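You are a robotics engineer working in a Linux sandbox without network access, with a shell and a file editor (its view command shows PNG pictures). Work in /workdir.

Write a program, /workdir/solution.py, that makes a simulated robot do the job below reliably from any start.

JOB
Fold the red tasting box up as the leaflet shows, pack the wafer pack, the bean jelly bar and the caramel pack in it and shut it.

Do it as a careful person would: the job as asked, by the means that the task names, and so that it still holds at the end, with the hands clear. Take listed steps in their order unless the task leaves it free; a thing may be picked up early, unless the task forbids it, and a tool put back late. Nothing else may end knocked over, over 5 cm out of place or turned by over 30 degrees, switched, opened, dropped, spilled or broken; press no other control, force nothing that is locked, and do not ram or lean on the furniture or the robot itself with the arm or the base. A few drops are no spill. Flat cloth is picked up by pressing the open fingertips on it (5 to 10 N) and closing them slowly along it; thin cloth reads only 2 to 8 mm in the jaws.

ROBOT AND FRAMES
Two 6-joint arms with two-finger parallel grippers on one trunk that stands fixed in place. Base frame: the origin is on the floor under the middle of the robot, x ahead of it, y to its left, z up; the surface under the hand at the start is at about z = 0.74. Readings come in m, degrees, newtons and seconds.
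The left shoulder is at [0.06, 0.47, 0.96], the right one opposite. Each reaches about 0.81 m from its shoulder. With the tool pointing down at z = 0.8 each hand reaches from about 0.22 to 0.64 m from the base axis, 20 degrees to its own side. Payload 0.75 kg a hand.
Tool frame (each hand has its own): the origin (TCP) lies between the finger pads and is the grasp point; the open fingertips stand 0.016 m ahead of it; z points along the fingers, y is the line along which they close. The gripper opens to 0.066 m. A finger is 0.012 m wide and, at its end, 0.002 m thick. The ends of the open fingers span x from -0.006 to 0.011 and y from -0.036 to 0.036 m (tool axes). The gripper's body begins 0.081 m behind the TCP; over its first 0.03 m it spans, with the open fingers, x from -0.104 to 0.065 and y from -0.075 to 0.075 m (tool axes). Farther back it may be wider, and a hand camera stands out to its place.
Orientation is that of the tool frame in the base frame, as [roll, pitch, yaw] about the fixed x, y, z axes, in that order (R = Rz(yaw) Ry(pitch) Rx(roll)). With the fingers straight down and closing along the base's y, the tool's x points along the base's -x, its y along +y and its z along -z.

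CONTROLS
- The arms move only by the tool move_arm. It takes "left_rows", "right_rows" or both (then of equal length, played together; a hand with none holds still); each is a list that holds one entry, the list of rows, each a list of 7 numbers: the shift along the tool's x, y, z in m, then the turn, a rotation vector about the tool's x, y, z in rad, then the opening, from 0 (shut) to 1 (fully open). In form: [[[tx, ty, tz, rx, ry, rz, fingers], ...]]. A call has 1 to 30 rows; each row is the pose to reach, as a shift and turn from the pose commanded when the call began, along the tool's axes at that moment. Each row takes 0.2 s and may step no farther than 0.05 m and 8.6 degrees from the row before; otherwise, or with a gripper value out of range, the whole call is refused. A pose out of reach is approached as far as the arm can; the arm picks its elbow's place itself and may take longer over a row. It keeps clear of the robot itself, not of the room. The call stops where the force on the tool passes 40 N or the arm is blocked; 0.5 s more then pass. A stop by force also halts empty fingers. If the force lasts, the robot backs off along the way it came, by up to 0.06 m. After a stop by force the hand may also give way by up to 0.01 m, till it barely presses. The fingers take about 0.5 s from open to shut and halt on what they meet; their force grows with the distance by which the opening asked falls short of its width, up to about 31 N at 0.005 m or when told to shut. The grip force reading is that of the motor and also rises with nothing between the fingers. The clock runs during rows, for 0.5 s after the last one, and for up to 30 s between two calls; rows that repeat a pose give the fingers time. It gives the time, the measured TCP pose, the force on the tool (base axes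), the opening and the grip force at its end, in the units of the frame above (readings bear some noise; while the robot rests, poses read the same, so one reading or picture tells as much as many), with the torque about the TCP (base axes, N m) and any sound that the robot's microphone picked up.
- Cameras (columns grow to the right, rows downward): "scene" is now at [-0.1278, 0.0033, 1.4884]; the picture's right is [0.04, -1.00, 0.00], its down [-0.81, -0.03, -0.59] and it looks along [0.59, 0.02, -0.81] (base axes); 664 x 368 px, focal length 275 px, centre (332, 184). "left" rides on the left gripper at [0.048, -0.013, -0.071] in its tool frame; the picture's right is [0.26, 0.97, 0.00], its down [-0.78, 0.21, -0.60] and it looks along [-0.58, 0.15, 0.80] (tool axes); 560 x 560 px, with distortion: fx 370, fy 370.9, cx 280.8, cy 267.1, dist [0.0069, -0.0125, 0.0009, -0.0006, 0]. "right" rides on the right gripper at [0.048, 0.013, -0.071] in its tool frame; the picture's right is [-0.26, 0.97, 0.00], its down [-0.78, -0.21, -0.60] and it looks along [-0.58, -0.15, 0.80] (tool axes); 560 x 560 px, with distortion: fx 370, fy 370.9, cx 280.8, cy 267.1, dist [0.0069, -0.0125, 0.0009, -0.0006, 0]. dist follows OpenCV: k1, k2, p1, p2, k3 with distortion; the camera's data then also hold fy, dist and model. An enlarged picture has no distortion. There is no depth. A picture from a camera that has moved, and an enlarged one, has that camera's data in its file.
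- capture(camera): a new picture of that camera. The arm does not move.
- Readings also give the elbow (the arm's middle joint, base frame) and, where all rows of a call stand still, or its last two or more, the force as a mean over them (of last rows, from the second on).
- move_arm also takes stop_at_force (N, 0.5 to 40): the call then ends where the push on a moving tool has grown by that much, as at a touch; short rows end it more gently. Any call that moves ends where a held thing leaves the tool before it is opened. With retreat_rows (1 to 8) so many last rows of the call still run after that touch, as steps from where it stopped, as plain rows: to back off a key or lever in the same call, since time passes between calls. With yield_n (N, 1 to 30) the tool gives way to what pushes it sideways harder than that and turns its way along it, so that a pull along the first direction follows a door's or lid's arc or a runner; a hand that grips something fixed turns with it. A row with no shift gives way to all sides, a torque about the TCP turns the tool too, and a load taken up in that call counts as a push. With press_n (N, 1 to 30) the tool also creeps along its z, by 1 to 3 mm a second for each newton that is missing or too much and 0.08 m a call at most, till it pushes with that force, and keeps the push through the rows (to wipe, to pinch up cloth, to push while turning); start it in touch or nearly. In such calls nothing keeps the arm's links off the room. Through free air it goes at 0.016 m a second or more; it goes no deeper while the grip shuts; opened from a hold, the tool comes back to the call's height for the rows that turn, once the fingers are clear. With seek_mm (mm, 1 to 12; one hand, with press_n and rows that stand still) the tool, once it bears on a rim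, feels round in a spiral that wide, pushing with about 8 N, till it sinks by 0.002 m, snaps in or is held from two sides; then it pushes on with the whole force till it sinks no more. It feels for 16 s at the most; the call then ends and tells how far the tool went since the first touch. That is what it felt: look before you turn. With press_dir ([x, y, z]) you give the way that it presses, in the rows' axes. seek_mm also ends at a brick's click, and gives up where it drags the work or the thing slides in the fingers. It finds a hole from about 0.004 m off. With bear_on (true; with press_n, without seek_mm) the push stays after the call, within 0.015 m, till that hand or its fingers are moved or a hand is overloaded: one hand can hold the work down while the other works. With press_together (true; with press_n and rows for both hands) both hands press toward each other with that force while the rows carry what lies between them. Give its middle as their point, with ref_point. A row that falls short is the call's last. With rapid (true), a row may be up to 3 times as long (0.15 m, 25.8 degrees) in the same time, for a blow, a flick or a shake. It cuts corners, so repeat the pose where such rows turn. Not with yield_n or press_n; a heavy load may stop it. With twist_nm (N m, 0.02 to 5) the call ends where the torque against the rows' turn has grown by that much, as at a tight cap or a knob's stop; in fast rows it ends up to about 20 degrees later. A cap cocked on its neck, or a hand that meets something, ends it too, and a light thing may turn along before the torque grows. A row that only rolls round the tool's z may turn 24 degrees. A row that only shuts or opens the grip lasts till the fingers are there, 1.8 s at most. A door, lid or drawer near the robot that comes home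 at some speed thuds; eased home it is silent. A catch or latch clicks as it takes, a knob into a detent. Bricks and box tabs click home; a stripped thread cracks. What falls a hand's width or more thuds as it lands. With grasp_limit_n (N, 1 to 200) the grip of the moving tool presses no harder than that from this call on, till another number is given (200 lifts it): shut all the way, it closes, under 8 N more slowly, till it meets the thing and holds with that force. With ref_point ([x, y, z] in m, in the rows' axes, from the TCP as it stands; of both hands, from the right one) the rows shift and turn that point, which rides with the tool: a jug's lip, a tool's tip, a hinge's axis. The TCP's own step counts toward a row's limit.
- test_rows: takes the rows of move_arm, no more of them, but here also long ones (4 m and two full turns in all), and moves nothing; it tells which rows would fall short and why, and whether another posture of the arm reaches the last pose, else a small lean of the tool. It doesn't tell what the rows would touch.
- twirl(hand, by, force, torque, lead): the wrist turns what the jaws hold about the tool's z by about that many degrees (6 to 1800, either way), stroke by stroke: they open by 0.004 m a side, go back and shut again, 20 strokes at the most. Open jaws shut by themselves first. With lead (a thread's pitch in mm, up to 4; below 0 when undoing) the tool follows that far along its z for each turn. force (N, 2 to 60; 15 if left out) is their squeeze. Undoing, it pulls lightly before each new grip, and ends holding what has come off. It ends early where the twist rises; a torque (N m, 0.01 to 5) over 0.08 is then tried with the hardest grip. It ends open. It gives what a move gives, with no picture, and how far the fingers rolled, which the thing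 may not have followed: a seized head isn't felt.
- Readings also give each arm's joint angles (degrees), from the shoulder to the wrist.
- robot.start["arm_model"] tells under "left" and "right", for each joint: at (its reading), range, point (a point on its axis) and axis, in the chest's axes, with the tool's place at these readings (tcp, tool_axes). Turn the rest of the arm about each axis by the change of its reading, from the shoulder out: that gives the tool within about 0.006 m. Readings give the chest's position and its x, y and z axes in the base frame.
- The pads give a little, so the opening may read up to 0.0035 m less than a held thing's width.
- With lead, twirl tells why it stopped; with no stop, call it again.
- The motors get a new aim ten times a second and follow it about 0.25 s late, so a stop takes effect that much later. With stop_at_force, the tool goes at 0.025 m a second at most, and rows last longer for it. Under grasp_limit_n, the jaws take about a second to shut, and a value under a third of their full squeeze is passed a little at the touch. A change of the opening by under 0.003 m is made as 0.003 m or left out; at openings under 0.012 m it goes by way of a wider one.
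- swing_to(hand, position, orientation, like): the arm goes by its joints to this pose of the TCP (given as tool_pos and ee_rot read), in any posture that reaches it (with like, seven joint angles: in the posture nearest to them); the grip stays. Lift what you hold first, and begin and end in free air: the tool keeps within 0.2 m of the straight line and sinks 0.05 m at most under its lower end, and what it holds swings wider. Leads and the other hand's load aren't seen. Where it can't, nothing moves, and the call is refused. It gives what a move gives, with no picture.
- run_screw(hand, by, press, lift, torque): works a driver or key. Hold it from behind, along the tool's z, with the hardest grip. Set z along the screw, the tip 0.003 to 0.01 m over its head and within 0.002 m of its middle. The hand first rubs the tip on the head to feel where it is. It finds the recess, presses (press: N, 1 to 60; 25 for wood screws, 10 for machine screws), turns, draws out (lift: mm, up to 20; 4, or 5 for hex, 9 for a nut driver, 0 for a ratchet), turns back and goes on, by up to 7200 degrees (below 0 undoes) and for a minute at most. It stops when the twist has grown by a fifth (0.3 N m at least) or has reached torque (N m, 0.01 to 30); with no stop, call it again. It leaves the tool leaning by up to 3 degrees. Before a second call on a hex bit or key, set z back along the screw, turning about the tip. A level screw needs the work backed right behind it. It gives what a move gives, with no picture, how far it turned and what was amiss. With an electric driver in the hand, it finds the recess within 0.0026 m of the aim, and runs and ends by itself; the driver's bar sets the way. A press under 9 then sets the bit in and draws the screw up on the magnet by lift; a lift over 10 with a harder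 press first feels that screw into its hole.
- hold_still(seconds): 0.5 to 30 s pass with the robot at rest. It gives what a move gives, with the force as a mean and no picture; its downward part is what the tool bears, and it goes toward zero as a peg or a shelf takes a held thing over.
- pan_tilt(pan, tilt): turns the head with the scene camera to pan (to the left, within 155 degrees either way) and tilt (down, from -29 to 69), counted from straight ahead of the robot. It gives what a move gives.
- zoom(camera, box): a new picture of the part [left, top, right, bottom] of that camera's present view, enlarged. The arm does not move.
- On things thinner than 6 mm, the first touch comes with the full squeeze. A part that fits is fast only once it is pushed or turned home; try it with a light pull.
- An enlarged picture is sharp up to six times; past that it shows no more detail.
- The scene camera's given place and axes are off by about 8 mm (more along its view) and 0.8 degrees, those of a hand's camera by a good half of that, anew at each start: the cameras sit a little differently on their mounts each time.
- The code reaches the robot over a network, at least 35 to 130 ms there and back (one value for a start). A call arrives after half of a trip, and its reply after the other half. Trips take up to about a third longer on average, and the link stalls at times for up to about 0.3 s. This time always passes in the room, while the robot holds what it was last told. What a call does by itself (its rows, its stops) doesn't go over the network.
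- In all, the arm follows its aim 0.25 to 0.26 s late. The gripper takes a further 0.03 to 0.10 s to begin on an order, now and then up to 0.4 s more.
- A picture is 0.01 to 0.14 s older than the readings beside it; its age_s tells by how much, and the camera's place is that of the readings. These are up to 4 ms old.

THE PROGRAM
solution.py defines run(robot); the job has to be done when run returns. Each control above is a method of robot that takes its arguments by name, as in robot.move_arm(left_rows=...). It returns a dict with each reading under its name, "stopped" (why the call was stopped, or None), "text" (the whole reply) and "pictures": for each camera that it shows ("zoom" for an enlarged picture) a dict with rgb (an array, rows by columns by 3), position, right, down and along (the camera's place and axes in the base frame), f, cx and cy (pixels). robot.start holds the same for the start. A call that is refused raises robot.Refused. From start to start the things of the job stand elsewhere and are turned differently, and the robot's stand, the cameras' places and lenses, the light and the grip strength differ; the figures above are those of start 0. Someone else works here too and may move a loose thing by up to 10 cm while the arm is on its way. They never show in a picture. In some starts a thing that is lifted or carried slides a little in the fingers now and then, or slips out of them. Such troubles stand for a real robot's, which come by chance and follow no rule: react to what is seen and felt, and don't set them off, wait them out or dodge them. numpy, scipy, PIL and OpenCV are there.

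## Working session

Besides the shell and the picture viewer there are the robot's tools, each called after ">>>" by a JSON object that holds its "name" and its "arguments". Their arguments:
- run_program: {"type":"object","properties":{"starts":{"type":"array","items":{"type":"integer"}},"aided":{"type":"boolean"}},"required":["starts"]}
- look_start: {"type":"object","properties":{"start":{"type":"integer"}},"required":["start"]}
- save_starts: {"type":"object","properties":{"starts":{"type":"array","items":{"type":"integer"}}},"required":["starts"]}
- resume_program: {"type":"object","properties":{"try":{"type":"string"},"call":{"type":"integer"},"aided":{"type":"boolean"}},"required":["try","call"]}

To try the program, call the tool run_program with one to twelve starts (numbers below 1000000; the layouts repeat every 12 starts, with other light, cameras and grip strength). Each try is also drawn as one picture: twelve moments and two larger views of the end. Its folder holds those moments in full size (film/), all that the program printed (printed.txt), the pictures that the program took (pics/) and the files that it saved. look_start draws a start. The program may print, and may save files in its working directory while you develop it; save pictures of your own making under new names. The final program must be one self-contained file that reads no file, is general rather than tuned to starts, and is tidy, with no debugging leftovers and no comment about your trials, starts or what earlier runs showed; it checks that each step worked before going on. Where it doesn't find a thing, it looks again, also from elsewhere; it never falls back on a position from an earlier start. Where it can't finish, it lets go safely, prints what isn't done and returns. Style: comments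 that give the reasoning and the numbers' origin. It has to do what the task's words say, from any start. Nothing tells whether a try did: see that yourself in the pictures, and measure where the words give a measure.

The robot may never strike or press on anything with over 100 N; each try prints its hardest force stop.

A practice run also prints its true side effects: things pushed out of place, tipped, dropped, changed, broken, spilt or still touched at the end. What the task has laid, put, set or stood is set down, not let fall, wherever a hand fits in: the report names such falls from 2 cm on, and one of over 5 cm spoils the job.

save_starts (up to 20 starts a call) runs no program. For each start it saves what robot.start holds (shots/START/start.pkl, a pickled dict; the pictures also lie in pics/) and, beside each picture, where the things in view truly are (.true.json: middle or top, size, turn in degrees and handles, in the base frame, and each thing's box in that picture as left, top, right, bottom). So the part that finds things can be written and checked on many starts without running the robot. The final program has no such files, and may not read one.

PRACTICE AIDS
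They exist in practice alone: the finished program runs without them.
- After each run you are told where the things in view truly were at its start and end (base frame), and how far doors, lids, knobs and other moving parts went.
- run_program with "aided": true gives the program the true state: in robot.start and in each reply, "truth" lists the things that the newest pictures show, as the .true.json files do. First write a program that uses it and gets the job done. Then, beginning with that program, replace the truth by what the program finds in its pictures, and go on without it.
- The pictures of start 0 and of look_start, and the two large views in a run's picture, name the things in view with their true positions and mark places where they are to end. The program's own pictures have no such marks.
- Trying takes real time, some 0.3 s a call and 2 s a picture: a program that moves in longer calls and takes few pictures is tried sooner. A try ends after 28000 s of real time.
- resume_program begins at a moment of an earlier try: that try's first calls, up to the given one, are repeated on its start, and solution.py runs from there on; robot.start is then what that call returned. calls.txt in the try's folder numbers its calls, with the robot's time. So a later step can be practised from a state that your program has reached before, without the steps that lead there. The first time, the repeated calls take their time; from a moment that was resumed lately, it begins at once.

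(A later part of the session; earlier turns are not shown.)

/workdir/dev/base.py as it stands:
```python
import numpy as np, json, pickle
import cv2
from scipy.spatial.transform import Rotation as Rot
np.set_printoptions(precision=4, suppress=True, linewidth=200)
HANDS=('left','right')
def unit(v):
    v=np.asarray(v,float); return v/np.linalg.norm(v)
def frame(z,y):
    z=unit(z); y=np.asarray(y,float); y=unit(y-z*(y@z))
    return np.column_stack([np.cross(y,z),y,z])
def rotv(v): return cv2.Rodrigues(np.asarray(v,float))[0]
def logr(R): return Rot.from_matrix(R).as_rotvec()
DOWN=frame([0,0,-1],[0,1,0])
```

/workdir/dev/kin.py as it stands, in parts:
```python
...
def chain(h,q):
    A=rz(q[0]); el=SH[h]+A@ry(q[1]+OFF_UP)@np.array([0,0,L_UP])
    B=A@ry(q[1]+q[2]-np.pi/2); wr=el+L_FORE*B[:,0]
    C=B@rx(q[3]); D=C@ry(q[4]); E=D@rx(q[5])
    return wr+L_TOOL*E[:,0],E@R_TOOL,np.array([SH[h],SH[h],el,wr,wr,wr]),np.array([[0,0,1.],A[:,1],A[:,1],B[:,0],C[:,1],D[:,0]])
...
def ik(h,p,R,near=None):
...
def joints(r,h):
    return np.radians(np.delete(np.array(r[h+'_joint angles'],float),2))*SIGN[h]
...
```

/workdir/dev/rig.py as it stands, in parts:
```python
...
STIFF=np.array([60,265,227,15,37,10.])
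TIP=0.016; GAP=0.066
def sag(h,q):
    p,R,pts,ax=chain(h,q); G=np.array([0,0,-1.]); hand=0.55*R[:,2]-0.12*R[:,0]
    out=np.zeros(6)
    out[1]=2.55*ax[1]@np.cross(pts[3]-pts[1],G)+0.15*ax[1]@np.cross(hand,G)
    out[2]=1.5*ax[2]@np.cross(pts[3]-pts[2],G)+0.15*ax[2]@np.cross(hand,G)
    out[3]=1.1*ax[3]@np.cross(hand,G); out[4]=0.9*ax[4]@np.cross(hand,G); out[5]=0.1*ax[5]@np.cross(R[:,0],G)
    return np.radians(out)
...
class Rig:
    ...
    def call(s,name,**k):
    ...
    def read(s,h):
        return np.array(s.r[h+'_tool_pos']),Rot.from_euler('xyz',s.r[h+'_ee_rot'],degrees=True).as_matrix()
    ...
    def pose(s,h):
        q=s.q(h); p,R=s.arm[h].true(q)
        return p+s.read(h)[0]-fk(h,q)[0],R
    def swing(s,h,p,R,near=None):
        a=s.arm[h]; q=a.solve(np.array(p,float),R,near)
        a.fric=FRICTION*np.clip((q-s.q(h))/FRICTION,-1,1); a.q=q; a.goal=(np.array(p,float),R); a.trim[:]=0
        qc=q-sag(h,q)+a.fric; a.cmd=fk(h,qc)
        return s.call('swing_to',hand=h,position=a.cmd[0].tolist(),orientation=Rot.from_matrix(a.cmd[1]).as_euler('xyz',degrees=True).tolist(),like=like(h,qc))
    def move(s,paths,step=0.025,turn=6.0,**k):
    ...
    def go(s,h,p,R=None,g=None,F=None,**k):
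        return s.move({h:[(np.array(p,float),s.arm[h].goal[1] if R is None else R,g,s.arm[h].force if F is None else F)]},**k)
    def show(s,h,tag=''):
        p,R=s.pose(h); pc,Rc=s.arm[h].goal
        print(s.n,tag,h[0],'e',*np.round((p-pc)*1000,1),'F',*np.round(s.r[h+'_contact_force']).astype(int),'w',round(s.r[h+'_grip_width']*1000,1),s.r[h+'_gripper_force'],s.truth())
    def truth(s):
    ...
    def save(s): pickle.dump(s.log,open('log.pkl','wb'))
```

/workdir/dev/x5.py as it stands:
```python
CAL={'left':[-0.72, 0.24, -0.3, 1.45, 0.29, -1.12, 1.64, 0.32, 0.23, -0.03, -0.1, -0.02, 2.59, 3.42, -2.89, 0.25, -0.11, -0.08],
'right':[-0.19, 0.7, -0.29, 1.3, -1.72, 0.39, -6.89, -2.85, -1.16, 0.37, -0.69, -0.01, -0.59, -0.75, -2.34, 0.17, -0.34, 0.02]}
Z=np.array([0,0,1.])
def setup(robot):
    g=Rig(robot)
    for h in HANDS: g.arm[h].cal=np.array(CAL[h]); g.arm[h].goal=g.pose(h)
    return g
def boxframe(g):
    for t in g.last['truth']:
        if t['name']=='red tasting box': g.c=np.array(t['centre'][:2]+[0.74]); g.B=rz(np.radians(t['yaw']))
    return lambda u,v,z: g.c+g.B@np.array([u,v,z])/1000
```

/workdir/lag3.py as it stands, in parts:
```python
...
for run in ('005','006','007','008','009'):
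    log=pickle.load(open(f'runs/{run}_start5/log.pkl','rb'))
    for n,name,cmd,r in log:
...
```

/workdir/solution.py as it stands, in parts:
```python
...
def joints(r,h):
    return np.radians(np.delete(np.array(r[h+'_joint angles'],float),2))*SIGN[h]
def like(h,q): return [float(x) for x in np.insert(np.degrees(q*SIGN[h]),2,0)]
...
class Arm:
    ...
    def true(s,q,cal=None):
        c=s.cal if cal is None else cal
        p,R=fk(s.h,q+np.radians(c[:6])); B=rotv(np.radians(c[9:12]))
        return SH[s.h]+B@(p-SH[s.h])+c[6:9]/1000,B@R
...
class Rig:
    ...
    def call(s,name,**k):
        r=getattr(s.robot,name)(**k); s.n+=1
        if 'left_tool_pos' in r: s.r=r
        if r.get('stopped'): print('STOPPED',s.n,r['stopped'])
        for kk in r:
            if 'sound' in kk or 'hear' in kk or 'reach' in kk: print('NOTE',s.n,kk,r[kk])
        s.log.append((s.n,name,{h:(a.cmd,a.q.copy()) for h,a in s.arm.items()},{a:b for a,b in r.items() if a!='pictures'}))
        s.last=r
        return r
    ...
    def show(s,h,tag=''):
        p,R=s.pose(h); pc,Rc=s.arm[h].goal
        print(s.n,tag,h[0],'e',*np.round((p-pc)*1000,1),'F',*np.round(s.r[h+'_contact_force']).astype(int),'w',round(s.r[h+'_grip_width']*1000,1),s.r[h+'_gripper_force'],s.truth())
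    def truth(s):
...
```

>>> {"name": "resume_program", "arguments": {"try": "013_start5", "call": 17, "aided": true}}

```text
start 5: the program ran to its end; ended at 55 s after 14 calls; force stops 1, the hardest at 40 N; side effects: none; picture: runs/015_start5/film.png
truly, at the start (base frame, m): red tasting box middle [0.399, 0.015, 0.741], turned -6.0 degrees; wafer pack middle [0.604, -0.246, 0.75], turned 32.0 degrees; red tasting box inside top [0.399, 0.017, 0.743], turned -6.0 degrees; bean jelly bar middle [0.367, -0.227, 0.75], turned -24.0 degrees; caramel pack middle [0.348, 0.454, 0.749], turned -6.0 degrees; red tasting box inner wall middle [0.383, -0.146, 0.741], turned to 0.0 degrees (shut 90.0, open 0.0); red tasting box wall top middle [0.385, -0.118, 0.741], turned to -0.0 degrees (shut 90.0, open 0.0); red tasting box front wall middle [0.388, -0.091, 0.741], turned to -0.0 degrees (shut 90.0, open 0.0); red tasting box left front ear middle [0.273, -0.08, 0.741], turned to -0.0 degrees (shut 90.0, open 0.0); red tasting box right front ear middle [0.504, -0.104, 0.741], turned to -0.0 degrees (shut 90.0, open 0.0); red tasting box left back ear middle [0.295, 0.132, 0.741], turned to 0.0 degrees (shut 90.0, open 0.0); red tasting box back wall middle [0.41, 0.121, 0.741], turned to -0.0 degrees (shut 90.0, open 0.0); red tasting box left lid wing middle [0.316, 0.235, 0.741], turned to 0.0 degrees (shut 90.0, open 0.0); red tasting box lid middle [0.421, 0.221, 0.741], turned to 0.0 degrees (shut 90.0, open 0.0); red tasting box left side middle [0.284, 0.027, 0.741], turned to 0.0 degrees (shut 90.0, open 0.0); red tasting box right side middle [0.515, 0.003, 0.741], turned to 0.0 degrees (shut 90.0, open 0.0)
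truly, at the end (base frame, m): red tasting box middle [0.407, 0.014, 0.742], turned -8.0 degrees; wafer pack middle [0.604, -0.246, 0.75], turned 32.0 degrees; red tasting box inside top [0.407, 0.016, 0.743], turned -8.0 degrees; bean jelly bar middle [0.367, -0.227, 0.75], turned -24.0 degrees; caramel pack middle [0.348, 0.454, 0.749], turned -6.0 degrees; red tasting box left lid wing middle [0.332, 0.237, 0.75], turned to 25.6 degrees (shut 90.0, open 0.0); red tasting box lid middle [0.435, 0.22, 0.741], turned to 0.2 degrees (shut 90.0, open 0.0); red tasting box left back ear middle [0.306, 0.135, 0.742], turned to 0.0 degrees (shut 90.0, open 0.0); red tasting box lid flap middle [0.448, 0.315, 0.742], turned to 2.1 degrees (shut 90.0, open 0.0); red tasting box back wall middle [0.421, 0.12, 0.742], turned to -0.3 degrees (shut 90.0, open 0.0); red tasting box right lid wing middle [0.54, 0.209, 0.742], turned to 0.5 degrees (shut 90.0, open 0.0); red tasting box left side middle [0.292, 0.03, 0.742], turned to 0.1 degrees (shut 90.0, open 0.0); short divider middle [0.343, -0.47, 0.762], turned -90.0 degrees; short divider middle [0.307, -0.47, 0.762], turned -90.0 degrees; short divider middle [0.379, -0.47, 0.762], turned -90.0 degrees; short divider stand middle [0.343, -0.47, 0.748], turned -90.0 degrees
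truly, parts that move: red tasting box inner wall turns from 90 (shut) to 0 (open) degrees: 0 at the start, 0 to 0 on the way, 0 at the end; red tasting box wall top turns from 90 (shut) to 0 (open) degrees: -0 at the start, -0 to -0 on the way, -0 at the end; red tasting box front wall turns from 90 (shut) to 0 (open) degrees: -0 at the start, -0 to -0 on the way, -0 at the end; red tasting box left front ear turns from 90 (shut) to 0 (open) degrees: -0 at the start, -0 to -0 on the way, -0 at the end; red tasting box right front ear turns from 90 (shut) to 0 (open) degrees: -0 at the start, -0 to -0 on the way, -0 at the end; red tasting box left back ear turns from 90 (shut) to 0 (open) degrees: 0 at the start, 0 to 0 on the way, 0 at the end; red tasting box back wall turns from 90 (shut) to 0 (open) degrees: -0 at the start, -0.3 to -0 on the way, -0.3 at the end; red tasting box left lid wing turns from 90 (shut) to 0 (open) degrees: 0 at the start, 0 to 25.6 on the way, 25.6 at the end
3 down l e -3.1 1.3 -0.1 F -2 0 25 w 65.5 0.0 B403,17,1,-7,t0 N lid wing=25 lid flap=2
4 th45 13 57 l e -4.2 1.3 -0.1 F -16 8 31 w 55.9 0.2 B402,17,1,-7,t0 N lid wing=25 lid flap=2
STOPPED 5 stopped in row 6 (left hand): the force on the tool passed its limit at 40 N (the readings are from after the stop); the commanded pose is now the measured one
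5 th75 32 49 l e 0.0 0.0 0.0 F 2 -1 0 w 52.6 0.1 B407,14,1,-8,t0 N lid wing=26 lid flap=2
6 th95 45 42 l e 1.1 -2.0 5.8 F -9 4 4 w 42.6 0.0 B407,14,1,-8,t0 N lid wing=26 lid flap=2
7 th115 45 30 l e 1.0 -2.9 5.1 F -10 4 5 w 28.5 0.1 B407,14,1,-8,t0 N lid wing=26 lid flap=2
8 th135 45 16 l e 2.0 -2.5 5.5 F -10 3 4 w 15.3 0.0 B407,14,1,-8,t0 N lid wing=26 lid flap=2
9 w10 l e 1.5 -1.8 5.9 F -10 4 5 w 10.3 0.0 B407,14,1,-8,t0 N lid wing=26 lid flap=2
10 w4 l e 1.6 -2.1 6.0 F -10 5 4 w 4.6 0.0 B407,14,1,-8,t0 N lid wing=26 lid flap=2
12 up l e 0.5 -0.7 4.9 F 7 -4 -4 w 66.0 0.1 B407,14,1,-8,t0 N lid wing=26 lid flap=2
14 later l e -0.2 -0.2 5.6 F 6 -3 -4 w 66.0 0.0 B407,14,1,-8,t0 N lid wing=26 lid flap=2
```

```bash
cd /workdir; ls runs/010_start5/pics runs/011_start5/pics; python3 - <<'E'
from PIL import Image
import glob
fs=sorted(glob.glob('runs/010_start5/pics/*left.png'))[1:]
print(fs)
ims=[Image.open(f) for f in fs]
W=Image.new('RGB',(1120,560))
W.paste(ims[0],(0,0)); W.paste(ims[2],(560,0)); W.save('pics/m.png')
E
```

```text
runs/010_start5/pics:
000_left.json
000_left.png
000_right.json
000_right.png
000_scene.json
000_scene.png
003_zoom.json
003_zoom.png
011_left.json
011_left.png
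015_left.json
015_left.png
026_left.json
026_left.png
029_left.json
029_left.png

runs/011_start5/pics:
000_left.json
000_left.png
000_right.json
000_right.png
000_scene.json
000_scene.png
003_zoom.json
003_zoom.png
010_left.json
010_left.png
020_left.json
020_left.png
['runs/010_start5/pics/011_left.png', 'runs/010_start5/pics/015_left.png', 'runs/010_start5/pics/026_left.png', 'runs/010_start5/pics/029_left.png']
```

View /workdir/pics/m.png

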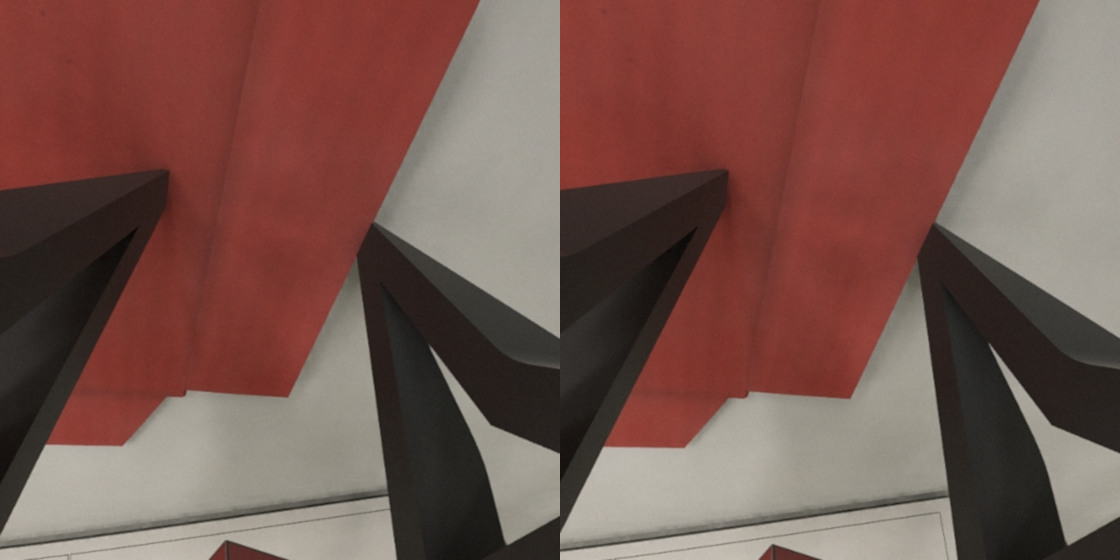

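```bash
cd /workdir; cat > dev/e7.py <<'E'
def run(robot):
    g=setup(robot); h='left'; g.swing(h,*g.pose(h))
    g.call('capture',camera='scene'); W=boxframe(g)
    c,nn,L=(-87.1,230),(-1,0),41
    n=g.B@[*nn,0]
    def Q(th,r,tool=None,off=0):
        a=np.radians(th); e=n*np.cos(a)+Z*np.sin(a); b=np.radians(th if tool is None else tool)
        t=n*np.cos(b)+Z*np.sin(b); y=n*np.sin(b)-Z*np.cos(b)
        return W(*c,1.5)+e*r/1000+t*(TIP-(0.015 if tool is not None else 0))-y*off/1000,frame(-t,y if nn[0]<=0 else -y)
    g.move({h:[(*Q(60,L+30,65,10),0.6),(*Q(25,L+6,65,20),0.6)]},grasp_limit_n=200); g.show(h,'down')
    g.move({h:[(*Q(25,L,65,6),16/66)]*2},step=0.005); g.show(h,'near')
    g.move({h:[(*Q(25,L,65,6),0)]*2},grasp_limit_n=10); g.show(h,'shut')
    g.move({h:[(*Q(t,L,65,o),0) for t,o in((35,4),(45,2),(55,1),(65,0))]}); g.show(h,'65')
    g.move({h:[(*Q(65,L-15),0)]},grasp_limit_n=200); g.show(h,'65')
    g.move({h:[(*Q(t,L-15),0) for t in (75,85,95)]}); g.show(h,'95')
    def rest(th):
        g.move({h:[(*Q(t,L-15),0) for t in (th-20,th-40)]}); g.show(h,'back')
        g.move({h:[(*Q(th-40,L-15),0.8)]*2}); g.show(h,'rest')
        g.move({h:[(*Q(th-40,L-15),0)]*2})
    rest(100)
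    g.move({h:[(*Q(t,L-15),0) for t in (75,90,105,120)]}); g.show(h,'120'); rest(115)
    g.move({h:[(*Q(t,L-15),0) for t in (90,105,120,130,140)]}); g.show(h,'140'); rest(130)
    g.move({h:[(*Q(t,L-15),0) for t in (105,120,130,140)]}); g.show(h,'140')
    g.call('hold_still',seconds=15);g.call('capture',camera=h); g.show(h,'later'); rest(130)
    g.save()
E
./mk x5.py e7.py
```

```text
(no output)
```

>>> {"name": "resume_program", "arguments": {"try": "013_start5", "call": 17, "aided": true}}

```text
start 5: the program crashed; ended at 31 s after 2 calls; force stops 0; side effects: none; picture: runs/016_start5/film.png
truly, at the start (base frame, m): red tasting box middle [0.399, 0.015, 0.741], turned -6.0 degrees; wafer pack middle [0.604, -0.246, 0.75], turned 32.0 degrees; red tasting box inside top [0.399, 0.017, 0.743], turned -6.0 degrees; bean jelly bar middle [0.367, -0.227, 0.75], turned -24.0 degrees; caramel pack middle [0.348, 0.454, 0.749], turned -6.0 degrees; red tasting box inner wall middle [0.383, -0.146, 0.741], turned to 0.0 degrees (shut 90.0, open 0.0); red tasting box wall top middle [0.385, -0.118, 0.741], turned to -0.0 degrees (shut 90.0, open 0.0); red tasting box front wall middle [0.388, -0.091, 0.741], turned to -0.0 degrees (shut 90.0, open 0.0); red tasting box left front ear middle [0.273, -0.08, 0.741], turned to -0.0 degrees (shut 90.0, open 0.0); red tasting box right front ear middle [0.504, -0.104, 0.741], turned to -0.0 degrees (shut 90.0, open 0.0); red tasting box left back ear middle [0.295, 0.132, 0.741], turned to 0.0 degrees (shut 90.0, open 0.0); red tasting box back wall middle [0.41, 0.121, 0.741], turned to -0.0 degrees (shut 90.0, open 0.0); red tasting box left lid wing middle [0.316, 0.235, 0.741], turned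 to 0.0 degrees (shut 90.0, open 0.0); red tasting box lid middle [0.421, 0.221, 0.741], turned to 0.0 degrees (shut 90.0, open 0.0); red tasting box left side middle [0.284, 0.027, 0.741], turned to 0.0 degrees (shut 90.0, open 0.0); red tasting box right side middle [0.515, 0.003, 0.741], turned to 0.0 degrees (shut 90.0, open 0.0)
truly, at the end (base frame, m): red tasting box middle [0.403, 0.017, 0.742], turned -7.0 degrees; wafer pack middle [0.604, -0.246, 0.75], turned 32.0 degrees; red tasting box inside top [0.404, 0.019, 0.743], turned -7.0 degrees; bean jelly bar middle [0.367, -0.227, 0.75], turned -24.0 degrees; caramel pack middle [0.348, 0.454, 0.749], turned -6.0 degrees; red tasting box left lid wing middle [0.326, 0.239, 0.75], turned to 25.2 degrees (shut 90.0, open 0.0); red tasting box lid middle [0.429, 0.223, 0.741], turned to 0.2 degrees (shut 90.0, open 0.0); red tasting box left back ear middle [0.301, 0.136, 0.742], turned to 0.0 degrees (shut 90.0, open 0.0); red tasting box lid flap middle [0.441, 0.318, 0.742], turned to 2.1 degrees (shut 90.0, open 0.0); red tasting box back wall middle [0.416, 0.122, 0.742], turned to -0.2 degrees (shut 90.0, open 0.0); red tasting box right lid wing middle [0.534, 0.213, 0.742], turned to 0.3 degrees (shut 90.0, open 0.0); red tasting box left side middle [0.288, 0.031, 0.742], turned to 0.1 degrees (shut 90.0, open 0.0); short divider middle [0.343, -0.47, 0.762], turned -90.0 degrees; short divider middle [0.307, -0.47, 0.762], turned -90.0 degrees; short divider middle [0.379, -0.47, 0.762], turned -90.0 degrees; short divider stand middle [0.343, -0.47, 0.748], turned -90.0 degrees
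truly, parts that move: red tasting box inner wall turns from 90 (shut) to 0 (open) degrees: 0 at the start, 0 to 0 on the way, 0 at the end; red tasting box wall top turns from 90 (shut) to 0 (open) degrees: -0 at the start, -0 to -0 on the way, -0 at the end; red tasting box front wall turns from 90 (shut) to 0 (open) degrees: -0 at the start, -0 to -0 on the way, -0 at the end; red tasting box left front ear turns from 90 (shut) to 0 (open) degrees: -0 at the start, -0 to -0 on the way, -0 at the end; red tasting box right front ear turns from 90 (shut) to 0 (open) degrees: -0 at the start, -0 to -0 on the way, -0 at the end; red tasting box left back ear turns from 90 (shut) to 0 (open) degrees: 0 at the start, 0 to 0 on the way, 0 at the end; red tasting box back wall turns from 90 (shut) to 0 (open) degrees: -0 at the start, -0.2 to -0 on the way, -0.2 at the end; red tasting box left lid wing turns from 90 (shut) to 0 (open) degrees: 0 at the start, 0 to 25.2 on the way, 25.2 at the end
Traceback (most recent call last):
  File "solution.py", line 205, in run
    g.move({h:[(*Q(60,L+30,65,10),0.6),(*Q(25,L+6,65,20),0.6)]},grasp_limit_n=200); g.show(h,'down')
    ~~~~~~^^^^^^^^^^^^^^^^^^^^^^^^^^^^^^^^^^^^^^^^^^^^^^^^^^^^^^^^^^^^^^^^^^^^^^^^
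  File "solution.py", line 150, in move
    q=a.solve(p0+(p-p0)*j/n,R0@rotv(w*j/n),a.q)
  File "solution.py", line 112, in solve
    if q is None or np.any(q-dq<QLO) or np.any(q-dq>QHI): raise ValueError(f'{s.h} cannot reach {p} {None if q is None else np.degrees(q)}')
                                                          ^^^^^^^^^^^^^^^^^^^^^^^^^^^^^^^^^^^^^^^^^^^^^^^^^^^^^^^^^^^^^^^^^^^^^^^^^^^^^^^^^^
ValueError: left cannot reach [0.3179 0.2592 0.8081] [-49.3158   9.7709 139.1701  54.6119  20.367  177.586 ]
```

```bash
cd /workdir; cat > dry.py <<'E'
# dry run of solution.py against a kinematic mock: python3 dry.py START [RUN CALL]
import sys,pickle,json,glob,copy,numpy as np,runpy,os
S=runpy.run_path('solution.py')
from scipy.spatial.transform import Rotation as Rot
class Mock:
    class Refused(Exception): pass
    def __init__(s,start,run=None,call=None):
        s.start=pickle.load(open(f'shots/{start}/start.pkl','rb'))
        s.start['truth']=json.load(open(f'shots/{start}/pics/000_scene.true.json'))['things']
        if run:
            for e in pickle.load(open(glob.glob(f'runs/{run}_*')[0]+'/log.pkl','rb')):
                if e[0]<=int(call): s.start.update(e[3])
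        s.r=dict(s.start); s.q={h:S['joints'](s.r,h) for h in S['HANDS']}; s.cmd={h:S['fk'](h,s.q[h]) for h in s.q}; s.m={h:[] for h in s.q}
    def put(s,h,p,R,near,g=None):
        q=S['ik'](h,p,R,near); assert q is not None,(h,p)
        if np.abs(q-near).max()>0.5: print('JUMP',h,np.degrees(near).round(),np.degrees(q).round())
        s.cmd[h]=(p,R); s.q[h]=q; s.m[h].append(np.degrees(q)); qq=q+S['sag'](h,q); p,R=S['fk'](h,qq)
        s.r[h+'_tool_pos']=list(p); s.r[h+'_ee_rot']=list(Rot.from_matrix(R).as_euler('xyz',degrees=True)); s.r[h+'_joint angles']=S['like'](h,qq)
        if g is not None: s.r[h+'_grip_width']=g*0.066
    def out(s): s.r['stopped']=None; return dict(s.r)
    def swing_to(s,hand,position,orientation,like):
        s.put(hand,np.array(position),Rot.from_euler('xyz',orientation,degrees=True).as_matrix(),np.radians(np.delete(like,2))*S['SIGN'][hand]); return s.out()
    def move_arm(s,**k):
        for h in s.q:
            if h+'_rows' in k:
                p0,R0=s.cmd[h]; last=np.zeros(3); lr=np.eye(3); assert len(k[h+'_rows'][0])<=30
                for r in k[h+'_rows'][0]:
                    r=np.array(r); M=S['rotv'](r[3:6]); f=3 if k.get('rapid') else 1
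                    assert np.linalg.norm(r[:3]-last)<=0.05*f,'step'; assert np.degrees(np.linalg.norm(S['logr'](lr.T@M)))<=8.6*f,'turn'
                    last,lr=r[:3],M; s.put(h,p0+R0@r[:3],R0@M,s.q[h],r[6])
        return s.out()
    def __getattr__(s,n):
        def f(**k):
            o=s.out(); o['pictures']=dict(s.start['pictures'],zoom=s.start['pictures']['scene']); return o
        return f
m=Mock(*sys.argv[1:]); os.chdir('/tmp')
import io,contextlib
buf=io.StringIO()
try:
    with contextlib.redirect_stdout(buf): S['run'](m)
finally:
    print('\n'.join(l for l in buf.getvalue().splitlines() if 'JUMP' in l)[:1500])
    for h in m.m:
        if m.m[h]: print(h,'min',np.min(m.m[h],0).round(),'max',np.max(m.m[h],0).round())
print('dry ok')
E
sed -i "s/g.swing(h,\*g.pose(h))/g.swing(h,g.pose(h)[0]+Z*0.03,g.pose(h)[1]@rz(np.pi))/; s/y if nn\[0\]<=0 else -y/-y/" dev/e7.py; ./mk x5.py e7.py; python3 dry.py 5 013 17 2>&1 | tail -5
```

```text
left min [-50.   6.  70. -17.  16. -41.] max [-26.  56. 141.  91. 101.  75.]
dry ok
```

>>> {"name": "resume_program", "arguments": {"try": "013_start5", "call": 17, "aided": true}}

```text
start 5: the program ran to its end; ended at 87 s after 25 calls; force stops 0; side effects: none; picture: runs/017_start5/film.png
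truly, at the start (base frame, m): red tasting box middle [0.399, 0.015, 0.741], turned -6.0 degrees; wafer pack middle [0.604, -0.246, 0.75], turned 32.0 degrees; red tasting box inside top [0.399, 0.017, 0.743], turned -6.0 degrees; bean jelly bar middle [0.367, -0.227, 0.75], turned -24.0 degrees; caramel pack middle [0.348, 0.454, 0.749], turned -6.0 degrees; red tasting box inner wall middle [0.383, -0.146, 0.741], turned to 0.0 degrees (shut 90.0, open 0.0); red tasting box wall top middle [0.385, -0.118, 0.741], turned to -0.0 degrees (shut 90.0, open 0.0); red tasting box front wall middle [0.388, -0.091, 0.741], turned to -0.0 degrees (shut 90.0, open 0.0); red tasting box left front ear middle [0.273, -0.08, 0.741], turned to -0.0 degrees (shut 90.0, open 0.0); red tasting box right front ear middle [0.504, -0.104, 0.741], turned to -0.0 degrees (shut 90.0, open 0.0); red tasting box left back ear middle [0.295, 0.132, 0.741], turned to 0.0 degrees (shut 90.0, open 0.0); red tasting box back wall middle [0.41, 0.121, 0.741], turned to -0.0 degrees (shut 90.0, open 0.0); red tasting box left lid wing middle [0.316, 0.235, 0.741], turned to 0.0 degrees (shut 90.0, open 0.0); red tasting box lid middle [0.421, 0.221, 0.741], turned to 0.0 degrees (shut 90.0, open 0.0); red tasting box left side middle [0.284, 0.027, 0.741], turned to 0.0 degrees (shut 90.0, open 0.0); red tasting box right side middle [0.515, 0.003, 0.741], turned to 0.0 degrees (shut 90.0, open 0.0)
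truly, at the end (base frame, m): red tasting box middle [0.44, 0.007, 0.742], turned -12.0 degrees; wafer pack middle [0.604, -0.246, 0.75], turned 32.0 degrees; red tasting box inside top [0.441, 0.009, 0.743], turned -12.0 degrees; bean jelly bar middle [0.367, -0.227, 0.75], turned -24.0 degrees; caramel pack middle [0.348, 0.454, 0.749], turned -6.0 degrees; red tasting box left lid wing middle [0.387, 0.234, 0.755], turned to 45.1 degrees (shut 90.0, open 0.0); red tasting box left back ear middle [0.35, 0.135, 0.742], turned to 0.0 degrees (shut 90.0, open 0.0); red tasting box lid middle [0.484, 0.21, 0.741], turned to 0.0 degrees (shut 90.0, open 0.0); red tasting box lid flap middle [0.505, 0.304, 0.742], turned to 2.2 degrees (shut 90.0, open 0.0); red tasting box back wall middle [0.463, 0.111, 0.742], turned to -0.1 degrees (shut 90.0, open 0.0); red tasting box left side middle [0.327, 0.032, 0.742], turned to 0.5 degrees (shut 90.0, open 0.0); short divider middle [0.343, -0.47, 0.762], turned -90.0 degrees; short divider middle [0.307, -0.47, 0.762], turned -90.0 degrees; short divider middle [0.379, -0.47, 0.762], turned -90.0 degrees; red tasting box right lid wing middle [0.589, 0.19, 0.742], turned to 0.9 degrees (shut 90.0, open 0.0); short divider stand middle [0.343, -0.47, 0.748], turned -90.0 degrees
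truly, parts that move: red tasting box inner wall turns from 90 (shut) to 0 (open) degrees: 0 at the start, 0 to 0 on the way, 0 at the end; red tasting box wall top turns from 90 (shut) to 0 (open) degrees: -0 at the start, -0 to -0 on the way, -0 at the end; red tasting box front wall turns from 90 (shut) to 0 (open) degrees: -0 at the start, -0 to -0 on the way, -0 at the end; red tasting box left front ear turns from 90 (shut) to 0 (open) degrees: -0 at the start, -0 to -0 on the way, -0 at the end; red tasting box right front ear turns from 90 (shut) to 0 (open) degrees: -0 at the start, -0 to -0 on the way, -0 at the end; red tasting box left back ear turns from 90 (shut) to 0 (open) degrees: 0 at the start, 0 to 0 on the way, 0 at the end; red tasting box back wall turns from 90 (shut) to 0 (open) degrees: -0 at the start, -0.2 to -0 on the way, -0.1 at the end; red tasting box left lid wing turns from 90 (shut) to 0 (open) degrees: 0 at the start, 0 to 117.5 on the way, 45.1 at the end
3 down l e -1.6 1.5 -1.3 F -3 2 3 w 39.2 0.1 B403,17,1,-7,t0 N lid wing=25 lid flap=2
4 near l e -0.2 1.7 -0.1 F 2 -1 3 w 16.3 0.4 B403,18,1,-7,t0 N lid wing=20 lid flap=2
5 shut l e -0.5 1.8 -0.2 F 2 0 4 w 13.8 8.0 B403,18,1,-7,t0 N lid wing=19 lid flap=2
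6 65 l e -0.4 -2.1 0.6 F -1 0 -5 w 5.8 9.3 B408,12,3,-8,t1 N lid wing=44 lid flap=2
7 65 l e 1.7 -2.8 2.9 F 0 -2 -1 w 2.0 32.8 B403,13,1,-7,t0 N lid wing=62 lid flap=2
8 95 l e 4.0 -2.8 3.4 F -6 4 10 w 1.9 33.4 B400,13,1,-8,t0 N lid wing=93 lid flap=2
9 back l e 2.5 -0.2 2.9 F -1 2 11 w 1.9 33.5 B412,20,1,-5,t0 N lid wing=59 lid flap=2
10 rest l e 2.1 0.3 2.7 F -2 3 0 w 52.2 0.0 B412,20,1,-5,t0 N lid wing=46 lid flap=2
12 120 l e 5.4 -2.3 7.4 F -2 2 10 w 1.9 32.9 B407,19,1,-7,t0 N lid wing=118 lid flap=2
13 back l e 1.9 -2.2 7.3 F 2 -2 6 w 1.8 33.2 B407,19,1,-7,t0 N lid wing=74 lid flap=2
14 rest l e 1.2 -1.2 7.2 F -2 1 -1 w 52.8 0.1 B407,19,1,-7,t0 N lid wing=59 lid flap=2
STOPPED 16 stopped in row 8 (left hand): the held thing left the tool; the commanded pose is now the measured one
16 140 l e 0.0 0.0 0.0 F 2 -2 -1 w 0.0 20.0 B437,11,1,-10,t0 N lid wing=45 lid flap=2
17 back l e 2.6 -2.1 7.0 F 7 -4 -4 w 0.0 20.6 B437,11,1,-10,t0 N lid wing=45 lid flap=2
18 rest l e 1.9 -1.7 6.9 F 0 -1 0 w 53.1 0.1 B437,11,1,-10,t0 N lid wing=45 lid flap=2
20 140 l e 2.7 -4.5 10.1 F -10 5 5 w 0.0 24.9 B440,6,1,-12,t0 N lid wing=40 lid flap=2
22 later l e 3.5 -4.6 9.5 F -5 3 4 w 0.0 25.4 B440,6,1,-12,t0 N lid wing=39 lid flap=2
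23 back l e 3.3 -1.9 7.9 F 6 -4 -4 w 0.0 25.9 B440,7,1,-12,t0 N lid wing=45 lid flap=2
24 rest l e 3.9 -1.1 7.6 F 1 0 0 w 53.2 0.0 B440,7,1,-12,t0 N lid wing=45 lid flap=2
```

```bash
cd /workdir
python3 - <<'E'
import pickle,numpy as np
L=pickle.load(open('runs/017_start5/log.pkl','rb'))
for e in L:
    if e[0] in (7,8): print(e[0],{k:v for k,v in e[3].items() if k not in('truth','text') and 'right' not in k}); print(e[3]['text'][:900])
E
cat runs/017_start5/calls.txt | cut -c1-200 | tail -28
```

```text
7 {'stopped': None, 't': 39.7, 'left_tool_pos': [0.3268, 0.2593, 0.7813], 'left_ee_rot': [155.0, 0.4, 83.7], 'left_contact_force': [0.4, -2.2, -0.6], 'left_mean force': [-0.03, -1.59, -2.75], 'left_moment': [0.14, -0.23, 0.01], 'left_grip_width': 0.002, 'left_gripper_force': 32.8, 'left_joint angles': [47.5, 16.0, 0.0, 138.0, -68.4, 17.1, 16.0], 'left_elbow': [0.154, 0.3669, 1.2319], "left joints allow a turn about the tool's z of": [190.0, -160.0], 'chest position': [-0.0, -0.0, 0.96], 'chest axes': [[1.0, 0.0, 0.0], [0.0, 1.0, 0.0], [0.0, 0.0, 1.0]], 'head pan, tilt': [-3.6, 45.9]}
t: 39.7
left_tool_pos: [0.3268, 0.2593, 0.7813]
left_ee_rot: [155.0, 0.4, 83.7]
left_contact_force: [0.4, -2.2, -0.6]
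left_mean force: [-0.03, -1.59, -2.75]
left_moment: [0.14, -0.23, 0.01]
left_grip_width: 0.002
left_gripper_force: 32.8
left_joint angles: [47.5, 16.0, 0.0, 138.0, -68.4, 17.1, 16.0]
left_elbow: [0.154, 0.3669, 1.2319]
right_tool_pos: [0.3291, -0.4035, 1.0008]
right_ee_rot: [-178.1, -1.1, -179.2]
right_contact_force: [1.4, 1.3, -0.1]
right_mean force: [1.64, 0.79, -0.43]
right_moment: [-0.01, 0.02, -0.03]
right_grip_width: 0.066
right_gripper_force: 0.0
right_joint angles: [15.0, -13.1, 0.0, 115.7, -1.6, 79.0, 14.5]
right_elbow: [0.05, -0.4733, 1.2661]
left joints allow a turn about the tool's z of: [190.0, -160.0]
chest position: [-0.0, -0.0, 0.96]
chest axes: [[1.0, 0.0, 0.0], [0.0, 1.0, 0.0], [0.0, 0.0, 1.0]]
head pan, tilt: [-3.6, 45.9]
8 {'stopped': None, 't': 41.6, 'left_tool_pos': [0.3508, 0.2535, 0.7865], 'left_ee_rot': [-175.7, 1.4, 83.3], 'left_contact_force': [-5.6, 3.9, 9.6], 'left_moment': [-0.19, -0.18, -0.16], 'left_grip_width': 0.0019, 'left_gripper_force': 33.4, 'left_joint angles': [34.8, 23.7, 0.0, 115.0, 4.7, 44.6, -65.4], 'left_elbow': [0.204, 0.37, 1.2111], "left joints allow a turn about the tool's z of": [110.0, -240.0], 'chest position': [-0.0001, -0.0, 0.96], 'chest axes': [[1.0, 0.0, 0.0001], [0.0, 1.0, 0.0], [-0.0001, 0.0, 1.0]], 'head pan, tilt': [-3.6, 45.9]}
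t: 41.6
left_tool_pos: [0.3508, 0.2535, 0.7865]
left_ee_rot: [-175.7, 1.4, 83.3]
left_contact_force: [-5.6, 3.9, 9.6]
left_moment: [-0.19, -0.18, -0.16]
left_grip_width: 0.0019
left_gripper_force: 33.4
left_joint angles: [34.8, 23.7, 0.0, 115.0, 4.7, 44.6, -65.4]
left_elbow: [0.204, 0.37, 1.2111]
right_tool_pos: [0.3291, -0.4035, 1.0009]
right_ee_rot: [-178.1, -1.1, -179.2]
right_contact_force: [1.5, 0.6, -0.4]
right_moment: [0.0, 0.03, -0.08]
right_grip_width: 0.066
right_gripper_force: 0.1
right_joint angles: [15.0, -13.2, 0.0, 115.7, -1.6, 79.0, 14.5]
right_elbow: [0.05, -0.4733, 1.2661]
left joints allow a turn about the tool's z of: [110.0, -240.0]
chest position: [-0.0001, -0.0, 0.96]
chest axes: [[1.0, 0.0, 0.0001], [0.0, 1.0, 0.0], [-0.0001, 0.0, 1.0]]
head pan, tilt: [-3.6, 45.9]
15 26.4 s move_arm
16 27.6 s move_arm
17 29.6 s move_arm
18 32.7 s swing_to
19 32.8 s capture
20 34.9 s move_arm
21 36.3 s move_arm
22 37.5 s move_arm
23 38.9 s move_arm
24 39.7 s move_arm
25 41.6 s move_arm
26 43.6 s move_arm
27 45.7 s move_arm
28 46.9 s move_arm
29 49.9 s move_arm
30 52.4 s move_arm
31 54.8 s move_arm
32 56.2 s move_arm
33 58.7 s move_arm
34 60.3 s move_arm
35 62.2 s move_arm
36 63.6 s move_arm
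37 66.2 s move_arm
38 81.8 s hold_still
39 81.9 s capture
40 84.3 s move_arm
41 86.2 s move_arm
42 87.4 s move_arm
```

```bash
cd /workdir; cat dv.py; cat > lag4.py <<'E'
import pickle,glob,sys
exec(''.join(open('dev/'+f).read() for f in('base.py','kin.py','model.py','rig.py')))
def rows(run):
    out=[]
    for n,name,st,r in pickle.load(open(glob.glob(f'runs/{run}_*')[0]+'/log.pkl','rb')):
        if name not in('move_arm','swing_to'): continue
        for h in HANDS:
            q=joints(r,h); p=np.array(r[h+'_tool_pos']); R=Rot.from_euler('xyz',r[h+'_ee_rot'],degrees=True).as_matrix()
            q=ik(h,p,R,q); qc=ik(h,*st[h][0],q); pp,RR,pts,ax=chain(h,q)
            tau=np.cross(ax,pp-pts)@np.array(r[h+'_contact_force'])+ax@np.array(r[h+'_moment'])
            out.append((n,h,q,q-qc,tau,r['stopped'],r[h+'_grip_width'],r[h+'_gripper_force']))
    return out
if __name__=='__main__':
  for run in sys.argv[1:]:
    for n,h,q,d,tau,st,w,f in rows(run):
        if h=='left': print(run,n,np.degrees(d-sag(h,q)-tau/STIFF).round(1),tau.round(1),'STOP' if st else '',round(w*1000),round(f))
E
python3 lag4.py 013 017
```

```text
for _f in ('base','kin','model','rig'): exec(open(f'/workdir/dev/{_f}.py').read())
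import glob, os
def loadpic(f):
    d=json.load(open(f[:-4]+'.json')); d['rgb']=cv2.imread(f)[...,::-1].copy(); return d
013 1 [ 0.  -1.1 -0.4  0.3 -0.6 -0.1] [-0.  -0.2  0.1 -0.   0.2  0. ]  66 0
013 2 [-0.1 -0.5  0.1  0.8  0.4 -0.1] [-0.2 -1.4 -1.3 -0.1 -0.3 -0.1]  66 0
013 4 [-0.3 -0.1 -0.2 -0.1  0.3 -0.3] [ 0.1 -1.7 -1.3 -0.  -0.2 -0. ]  63 0
013 5 [ 0.5 -0.3  0.3  1.5  1.1  1.9] [ -0.7 -10.2  -6.4  -0.6  -0.7  -0.3]  62 0
013 6 [ 0.1 -0.6 -0.1  1.  -2.   0.2] [ 0.2 -8.4 -1.6 -0.3  1.4  0. ]  56 13
013 7 [-0.4 -0.9  0.  -1.4 -3.6 -2.7] [ 1.2 -8.3  0.   0.6  2.5  0.5]  54 13
013 8 [-0.3 -0.6  0.  -1.6 -1.3  0.1] [ 0.3 -6.1 -2.4  0.5  0.8  0. ]  15 0
013 9 [-1.  -0.7  0.1 -0.3 -2.1 -0.5] [1.3 0.4 2.2 0.2 1.3 0.1]  66 0
013 10 [-0.3  0.7  0.4  0.7  3.1 -0.5] [-0.   0.  -3.2 -0.  -2.  -0. ]  66 0
013 11 [ 0.2  0.5  0.1 -1.   2.1  0.2] [ 0.3  0.1 -2.3  0.2 -1.2  0.1]  63 0
013 12 [ 0.  -0.4  0.  -0.8  0.   0. ] [ 0.4 -8.  -3.7  0.3 -0.1  0. ]  63 0
013 13 [-0.1 -0.2  0.1 -0.4 -1.2  0.2] [ 0.1 -8.2 -1.5  0.2  0.9 -0.1]  55 10
013 14 [ 0.1 -0.9 -0.1  2.3 -4.1  1.3] [-0.9 -6.7  1.7 -0.7  3.6 -0.4]  53 10
013 15 [ 0.4 -1.1  0.4  3.4 -7.4  1.1] [-1.7 -8.5  2.5 -1.1  6.3 -0.2]  48 9
013 16 [-0.5  0.4  0.7 -0.   2.9 -0.1] [ 0.3  0.6 -2.2  0.  -2.   0.1]  66 0
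013 17 [ 0.1  0.7  0.1 -1.7  2.6  0.7] [ 0.5  0.2 -2.5  0.2 -1.6  0.1]  66 0
013 18 [-0.1 -0.5  0.3  0.8 -0.2  0.5] [-0.3 -3.5 -1.5 -0.2 -0.  -0.1]  55 0
013 19 [ 0.3 -0.8  0.1  1.  -2.4  0.3] [-0.8 -2.6  1.8 -0.3  1.6 -0.1]  40 0
013 20 [-0.1 -0.4 -0.3  0.5 -2.  -0.7] [-0.6 -3.6  1.5 -0.1  1.7  0.1]  34 13
013 21 [ 0.1 -0.7  0.1  1.  -3.1  0.3] [-1.  -5.8  1.6 -0.3  2.2 -0.1]  27 22
013 22 [ 0.  -0.9  0.   0.9 -2.7 -0.8] [-1.1 -7.   0.9 -0.2  2.   0.1]  21 33
013 23 [-0.3 -0.8 -0.   0.9 -2.9 -0.5] [-1.  -7.3  0.9 -0.2  2.2  0.1]  20 33
013 24 [-0.4 -0.2 -0.  -0.3 -0.7 -0.5] [ 0.3 -3.9 -0.8  0.2  0.6  0. ]  6 21
013 25 [-0.2 -0.2 -0.3  0.2 -0.1 -0.5] [ 0.  -0.8 -0.1  0.   0.2  0. ]  46 0
013 26 [ 0.1 -0.9  0.3  0.7 -4.1  0. ] [-0.7 -7.8 -0.6 -0.2  3.  -0.1]  11 33
013 27 [-0.2  0.4  0.1 -0.6  2.1  0.2] [ 0.4 -0.3 -2.1  0.1 -1.1  0.1]  47 0
013 28 [ 0.2 -1.2  0.4  1.8 -3.2  0.5] [-0.4 -8.5 -2.5 -0.6  2.3 -0.1]  10 34
013 29 [-0.   0.4  0.9  0.3  3.9 -0.2] [ 0.3  0.2 -3.4 -0.1 -2.5  0.1]  46 0
013 30 [-0.4  0.6  0.  -1.2  3.4  0.2] [ 0.6  0.4 -2.7  0.2 -1.8  0. ]  46 0
017 1 [ 0.1  0.2  0.4  0.4  0.4 -0.1] [-0.4  1.  -0.1 -0.1 -0.4 -0. ]  66 0
017 3 [-0.2 -0.5 -0.  -0.8 -0.3  0.2] [-0.  -0.3  1.1 -0.   0.3  0.1]  39 0
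017 4 [ 0.5 -0.5  0.2 -0.5 -0.5  0.2] [ 0.  -1.4 -1.5  0.2  0.2 -0. ]  16 0
017 5 [ 0.1 -0.5  0.1 -0.3 -0.5 -0.6] [ 0.3 -1.4 -1.1  0.2  0.3  0.1]  14 8
017 6 [-0.4  0.4  0.   0.6  0.6  0.3] [-0.2  1.5  0.9 -0.2 -0.3 -0.1]  6 9
017 7 [ 0.   0.4  0.4  0.2  0.4 -1.1] [-0.5 -0.2 -0.8  0.2 -0.2  0.1]  2 33
017 8 [-0.1 -0.5 -0.1  0.1 -2.4 -1. ] [-0.2 -2.6  0.8  0.1  1.2  0.2]  2 33
017 9 [-0.1 -0.4 -0.5 -1.9 -1.4  1.8] [ 0.5 -3.3 -1.1  0.1  0.9 -0.1]  2 34
017 10 [ 0.1 -1.2 -1.1 -1.1 -0.3  1.8] [ 0.3  0.4  1.4 -0.3  0.2 -0.1]  52 0
017 11 [ 0.2 -1.2 -0.9 -1.  -0.2  0.8] [ 0.2 -0.3  0.2  0.   0.3 -0. ]  2 33
017 12 [-0.1 -1.   0.2 -0.5 -2.2  0.6] [ 0.1 -3.4 -0.5  0.1  1.3 -0.2]  2 33
017 13 [ 0.2 -0.   0.  -1.9  1.3  1. ] [ 0.  -2.5 -2.4  0.2 -0.5 -0. ]  2 33
017 14 [ 0.3 -0.8 -0.7 -0.2  0.2  0.8] [-0.1  0.6  1.1 -0.1  0.3 -0. ]  53 0
017 15 [ 0.7 -0.7 -0.5 -1.2  0.2  0.5] [-0.5 -0.1  0.5  0.1  0.   0.1]  2 33
017 16 [ -4.8 -23.1  31.1   6.9 -35.7  -2.8] [-0.1 -0.1 -1.  -0.2 -0.5  0. ] STOP 0 20
017 17 [ 0.1 -0.5  0.3 -0.9  2.4 -0.1] [ 0.2 -0.  -2.7  0.1 -1.5  0.1]  0 21
017 18 [ 0.5 -0.5 -0.2  0.1 -0.2  0.7] [-0.2 -0.1 -0.  -0.1  0.1 -0.1]  53 0
017 19 [ 0.1 -0.6 -0.4 -0.3 -0.6  0.3] [0.1 0.2 0.9 0.  0.3 0. ]  0 26
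017 20 [ 0.2 -2.1 -0.4 -1.  -3.4  0.1] [-0.7  0.2  3.   0.2  2.3 -0. ]  0 25
017 23 [ 0.2 -0.7  0.1 -0.4  2.5 -0.4] [ 0.1  0.4 -2.4  0.1 -1.5  0.1]  0 26
017 24 [ 0.2 -0.5 -0.2  0.2  0.3 -0.4] [ 0.  -0.4 -0.6  0.  -0.3  0. ]  53 0
017 25 [ 0.3 -0.6 -0.4 -0.1 -0.3 -0.3] [-0.  -0.2  0.4  0.1  0.2  0.1]  0 24
```

```bash
cd /workdir
python3 - <<'E'
s=open('dev/rig.py').read()
s=s.replace("    def show(s,h,tag=''):","""    def settle(s,h,gain=1.0):
        a=s.arm[h]; p,R=s.read(h); a.trim=a.trim+gain*(a.q-ik(h,p,R,a.q))
    def show(s,h,tag=''):""")
s=s.replace("""print(s.n,tag,h[0],'e',*np.round((p-pc)*1000,1),""","""print(s.n,tag,h[0],'e',*np.round((p-pc)*1000,1),'r',*np.round(np.degrees(logr(Rc.T@R))).astype(int),""")
open('dev/rig.py','w').write(s)
E
cat > dev/e7.py <<'E'
def run(robot):
    g=setup(robot); h='left'
    g.call('capture',camera='scene'); W=boxframe(g)
    c,nn,L=(-87.1,230),(-1,0),41
    n=g.B@[*nn,0]
    def Q(th,r,tool=None,off=0):
        a=np.radians(th); e=n*np.cos(a)+Z*np.sin(a); b=np.radians(th if tool is None else tool)
        t=n*np.cos(b)+Z*np.sin(b); y=n*np.sin(b)-Z*np.cos(b)
        return W(*c,1.5)+e*r/1000+t*TIP-y*off/1000,frame(-t,-y)
    def P(phi,w,dz=0,d=20):
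        a=np.radians(phi); y=n*np.cos(a)+Z*np.sin(a); z=n*np.sin(a)-Z*np.cos(a)
        return W(*c,3+dz)-n*d/1000+y*w/2000-TIP*z,frame(z,-y)
    g.swing(h,*Q(70,30)); g.go(h,*Q(65,12),0.5); g.settle(h); g.go(h,*Q(65,12),0.5); g.show(h,'at')
    g.move({h:[(*Q(65,12),0)]*2}); g.show(h,'shut')
    g.move({h:[(*Q(t,12),0) for t in (80,95,110,120)]}); g.show(h,'120'); g.settle(h,0.7)
    for t in (130,137):
        g.move({h:[(*Q(t,12),0)]}); g.show(h,t)
    g.move({h:[(*Q(135,r,off=-(w/2-1.5)*-1),w/66) for r,w in((14,14),(20,22),(28,30),(33,34))]}); g.show(h,'out')
    g.move({h:[(*P(45,33,0,33),33/66,-Z*8)]}); g.show(h,'straddle')
    for w in (26,20,14,9,5):
        g.move({h:[(*P(45,w,0,33),w/66)]}); g.show(h,w)
    g.call('capture',camera=h)
    g.move({h:[(*P(45,20,3,40),20/66,[0,0,0]),(*P(40,66,25,55),1),(*P(0,66,70,20),1)]}); g.show(h,'up')
    g.save()
E
./mk x5.py e7.py; python3 dry.py 5 017 14 | tail
```

```text
JUMP left [-44.  15. 135.  41.  18.  14.] [-46.  19. 137.  75.  16. -22.]
JUMP left [-46.  19. 137.  75.  16. -22.] [-43.  18. 133.  47.  15.   8.]
left min [-46.  11.  69. -16.  15. -22.] max [-26.  56. 137.  75.  98.  76.]
dry ok
```

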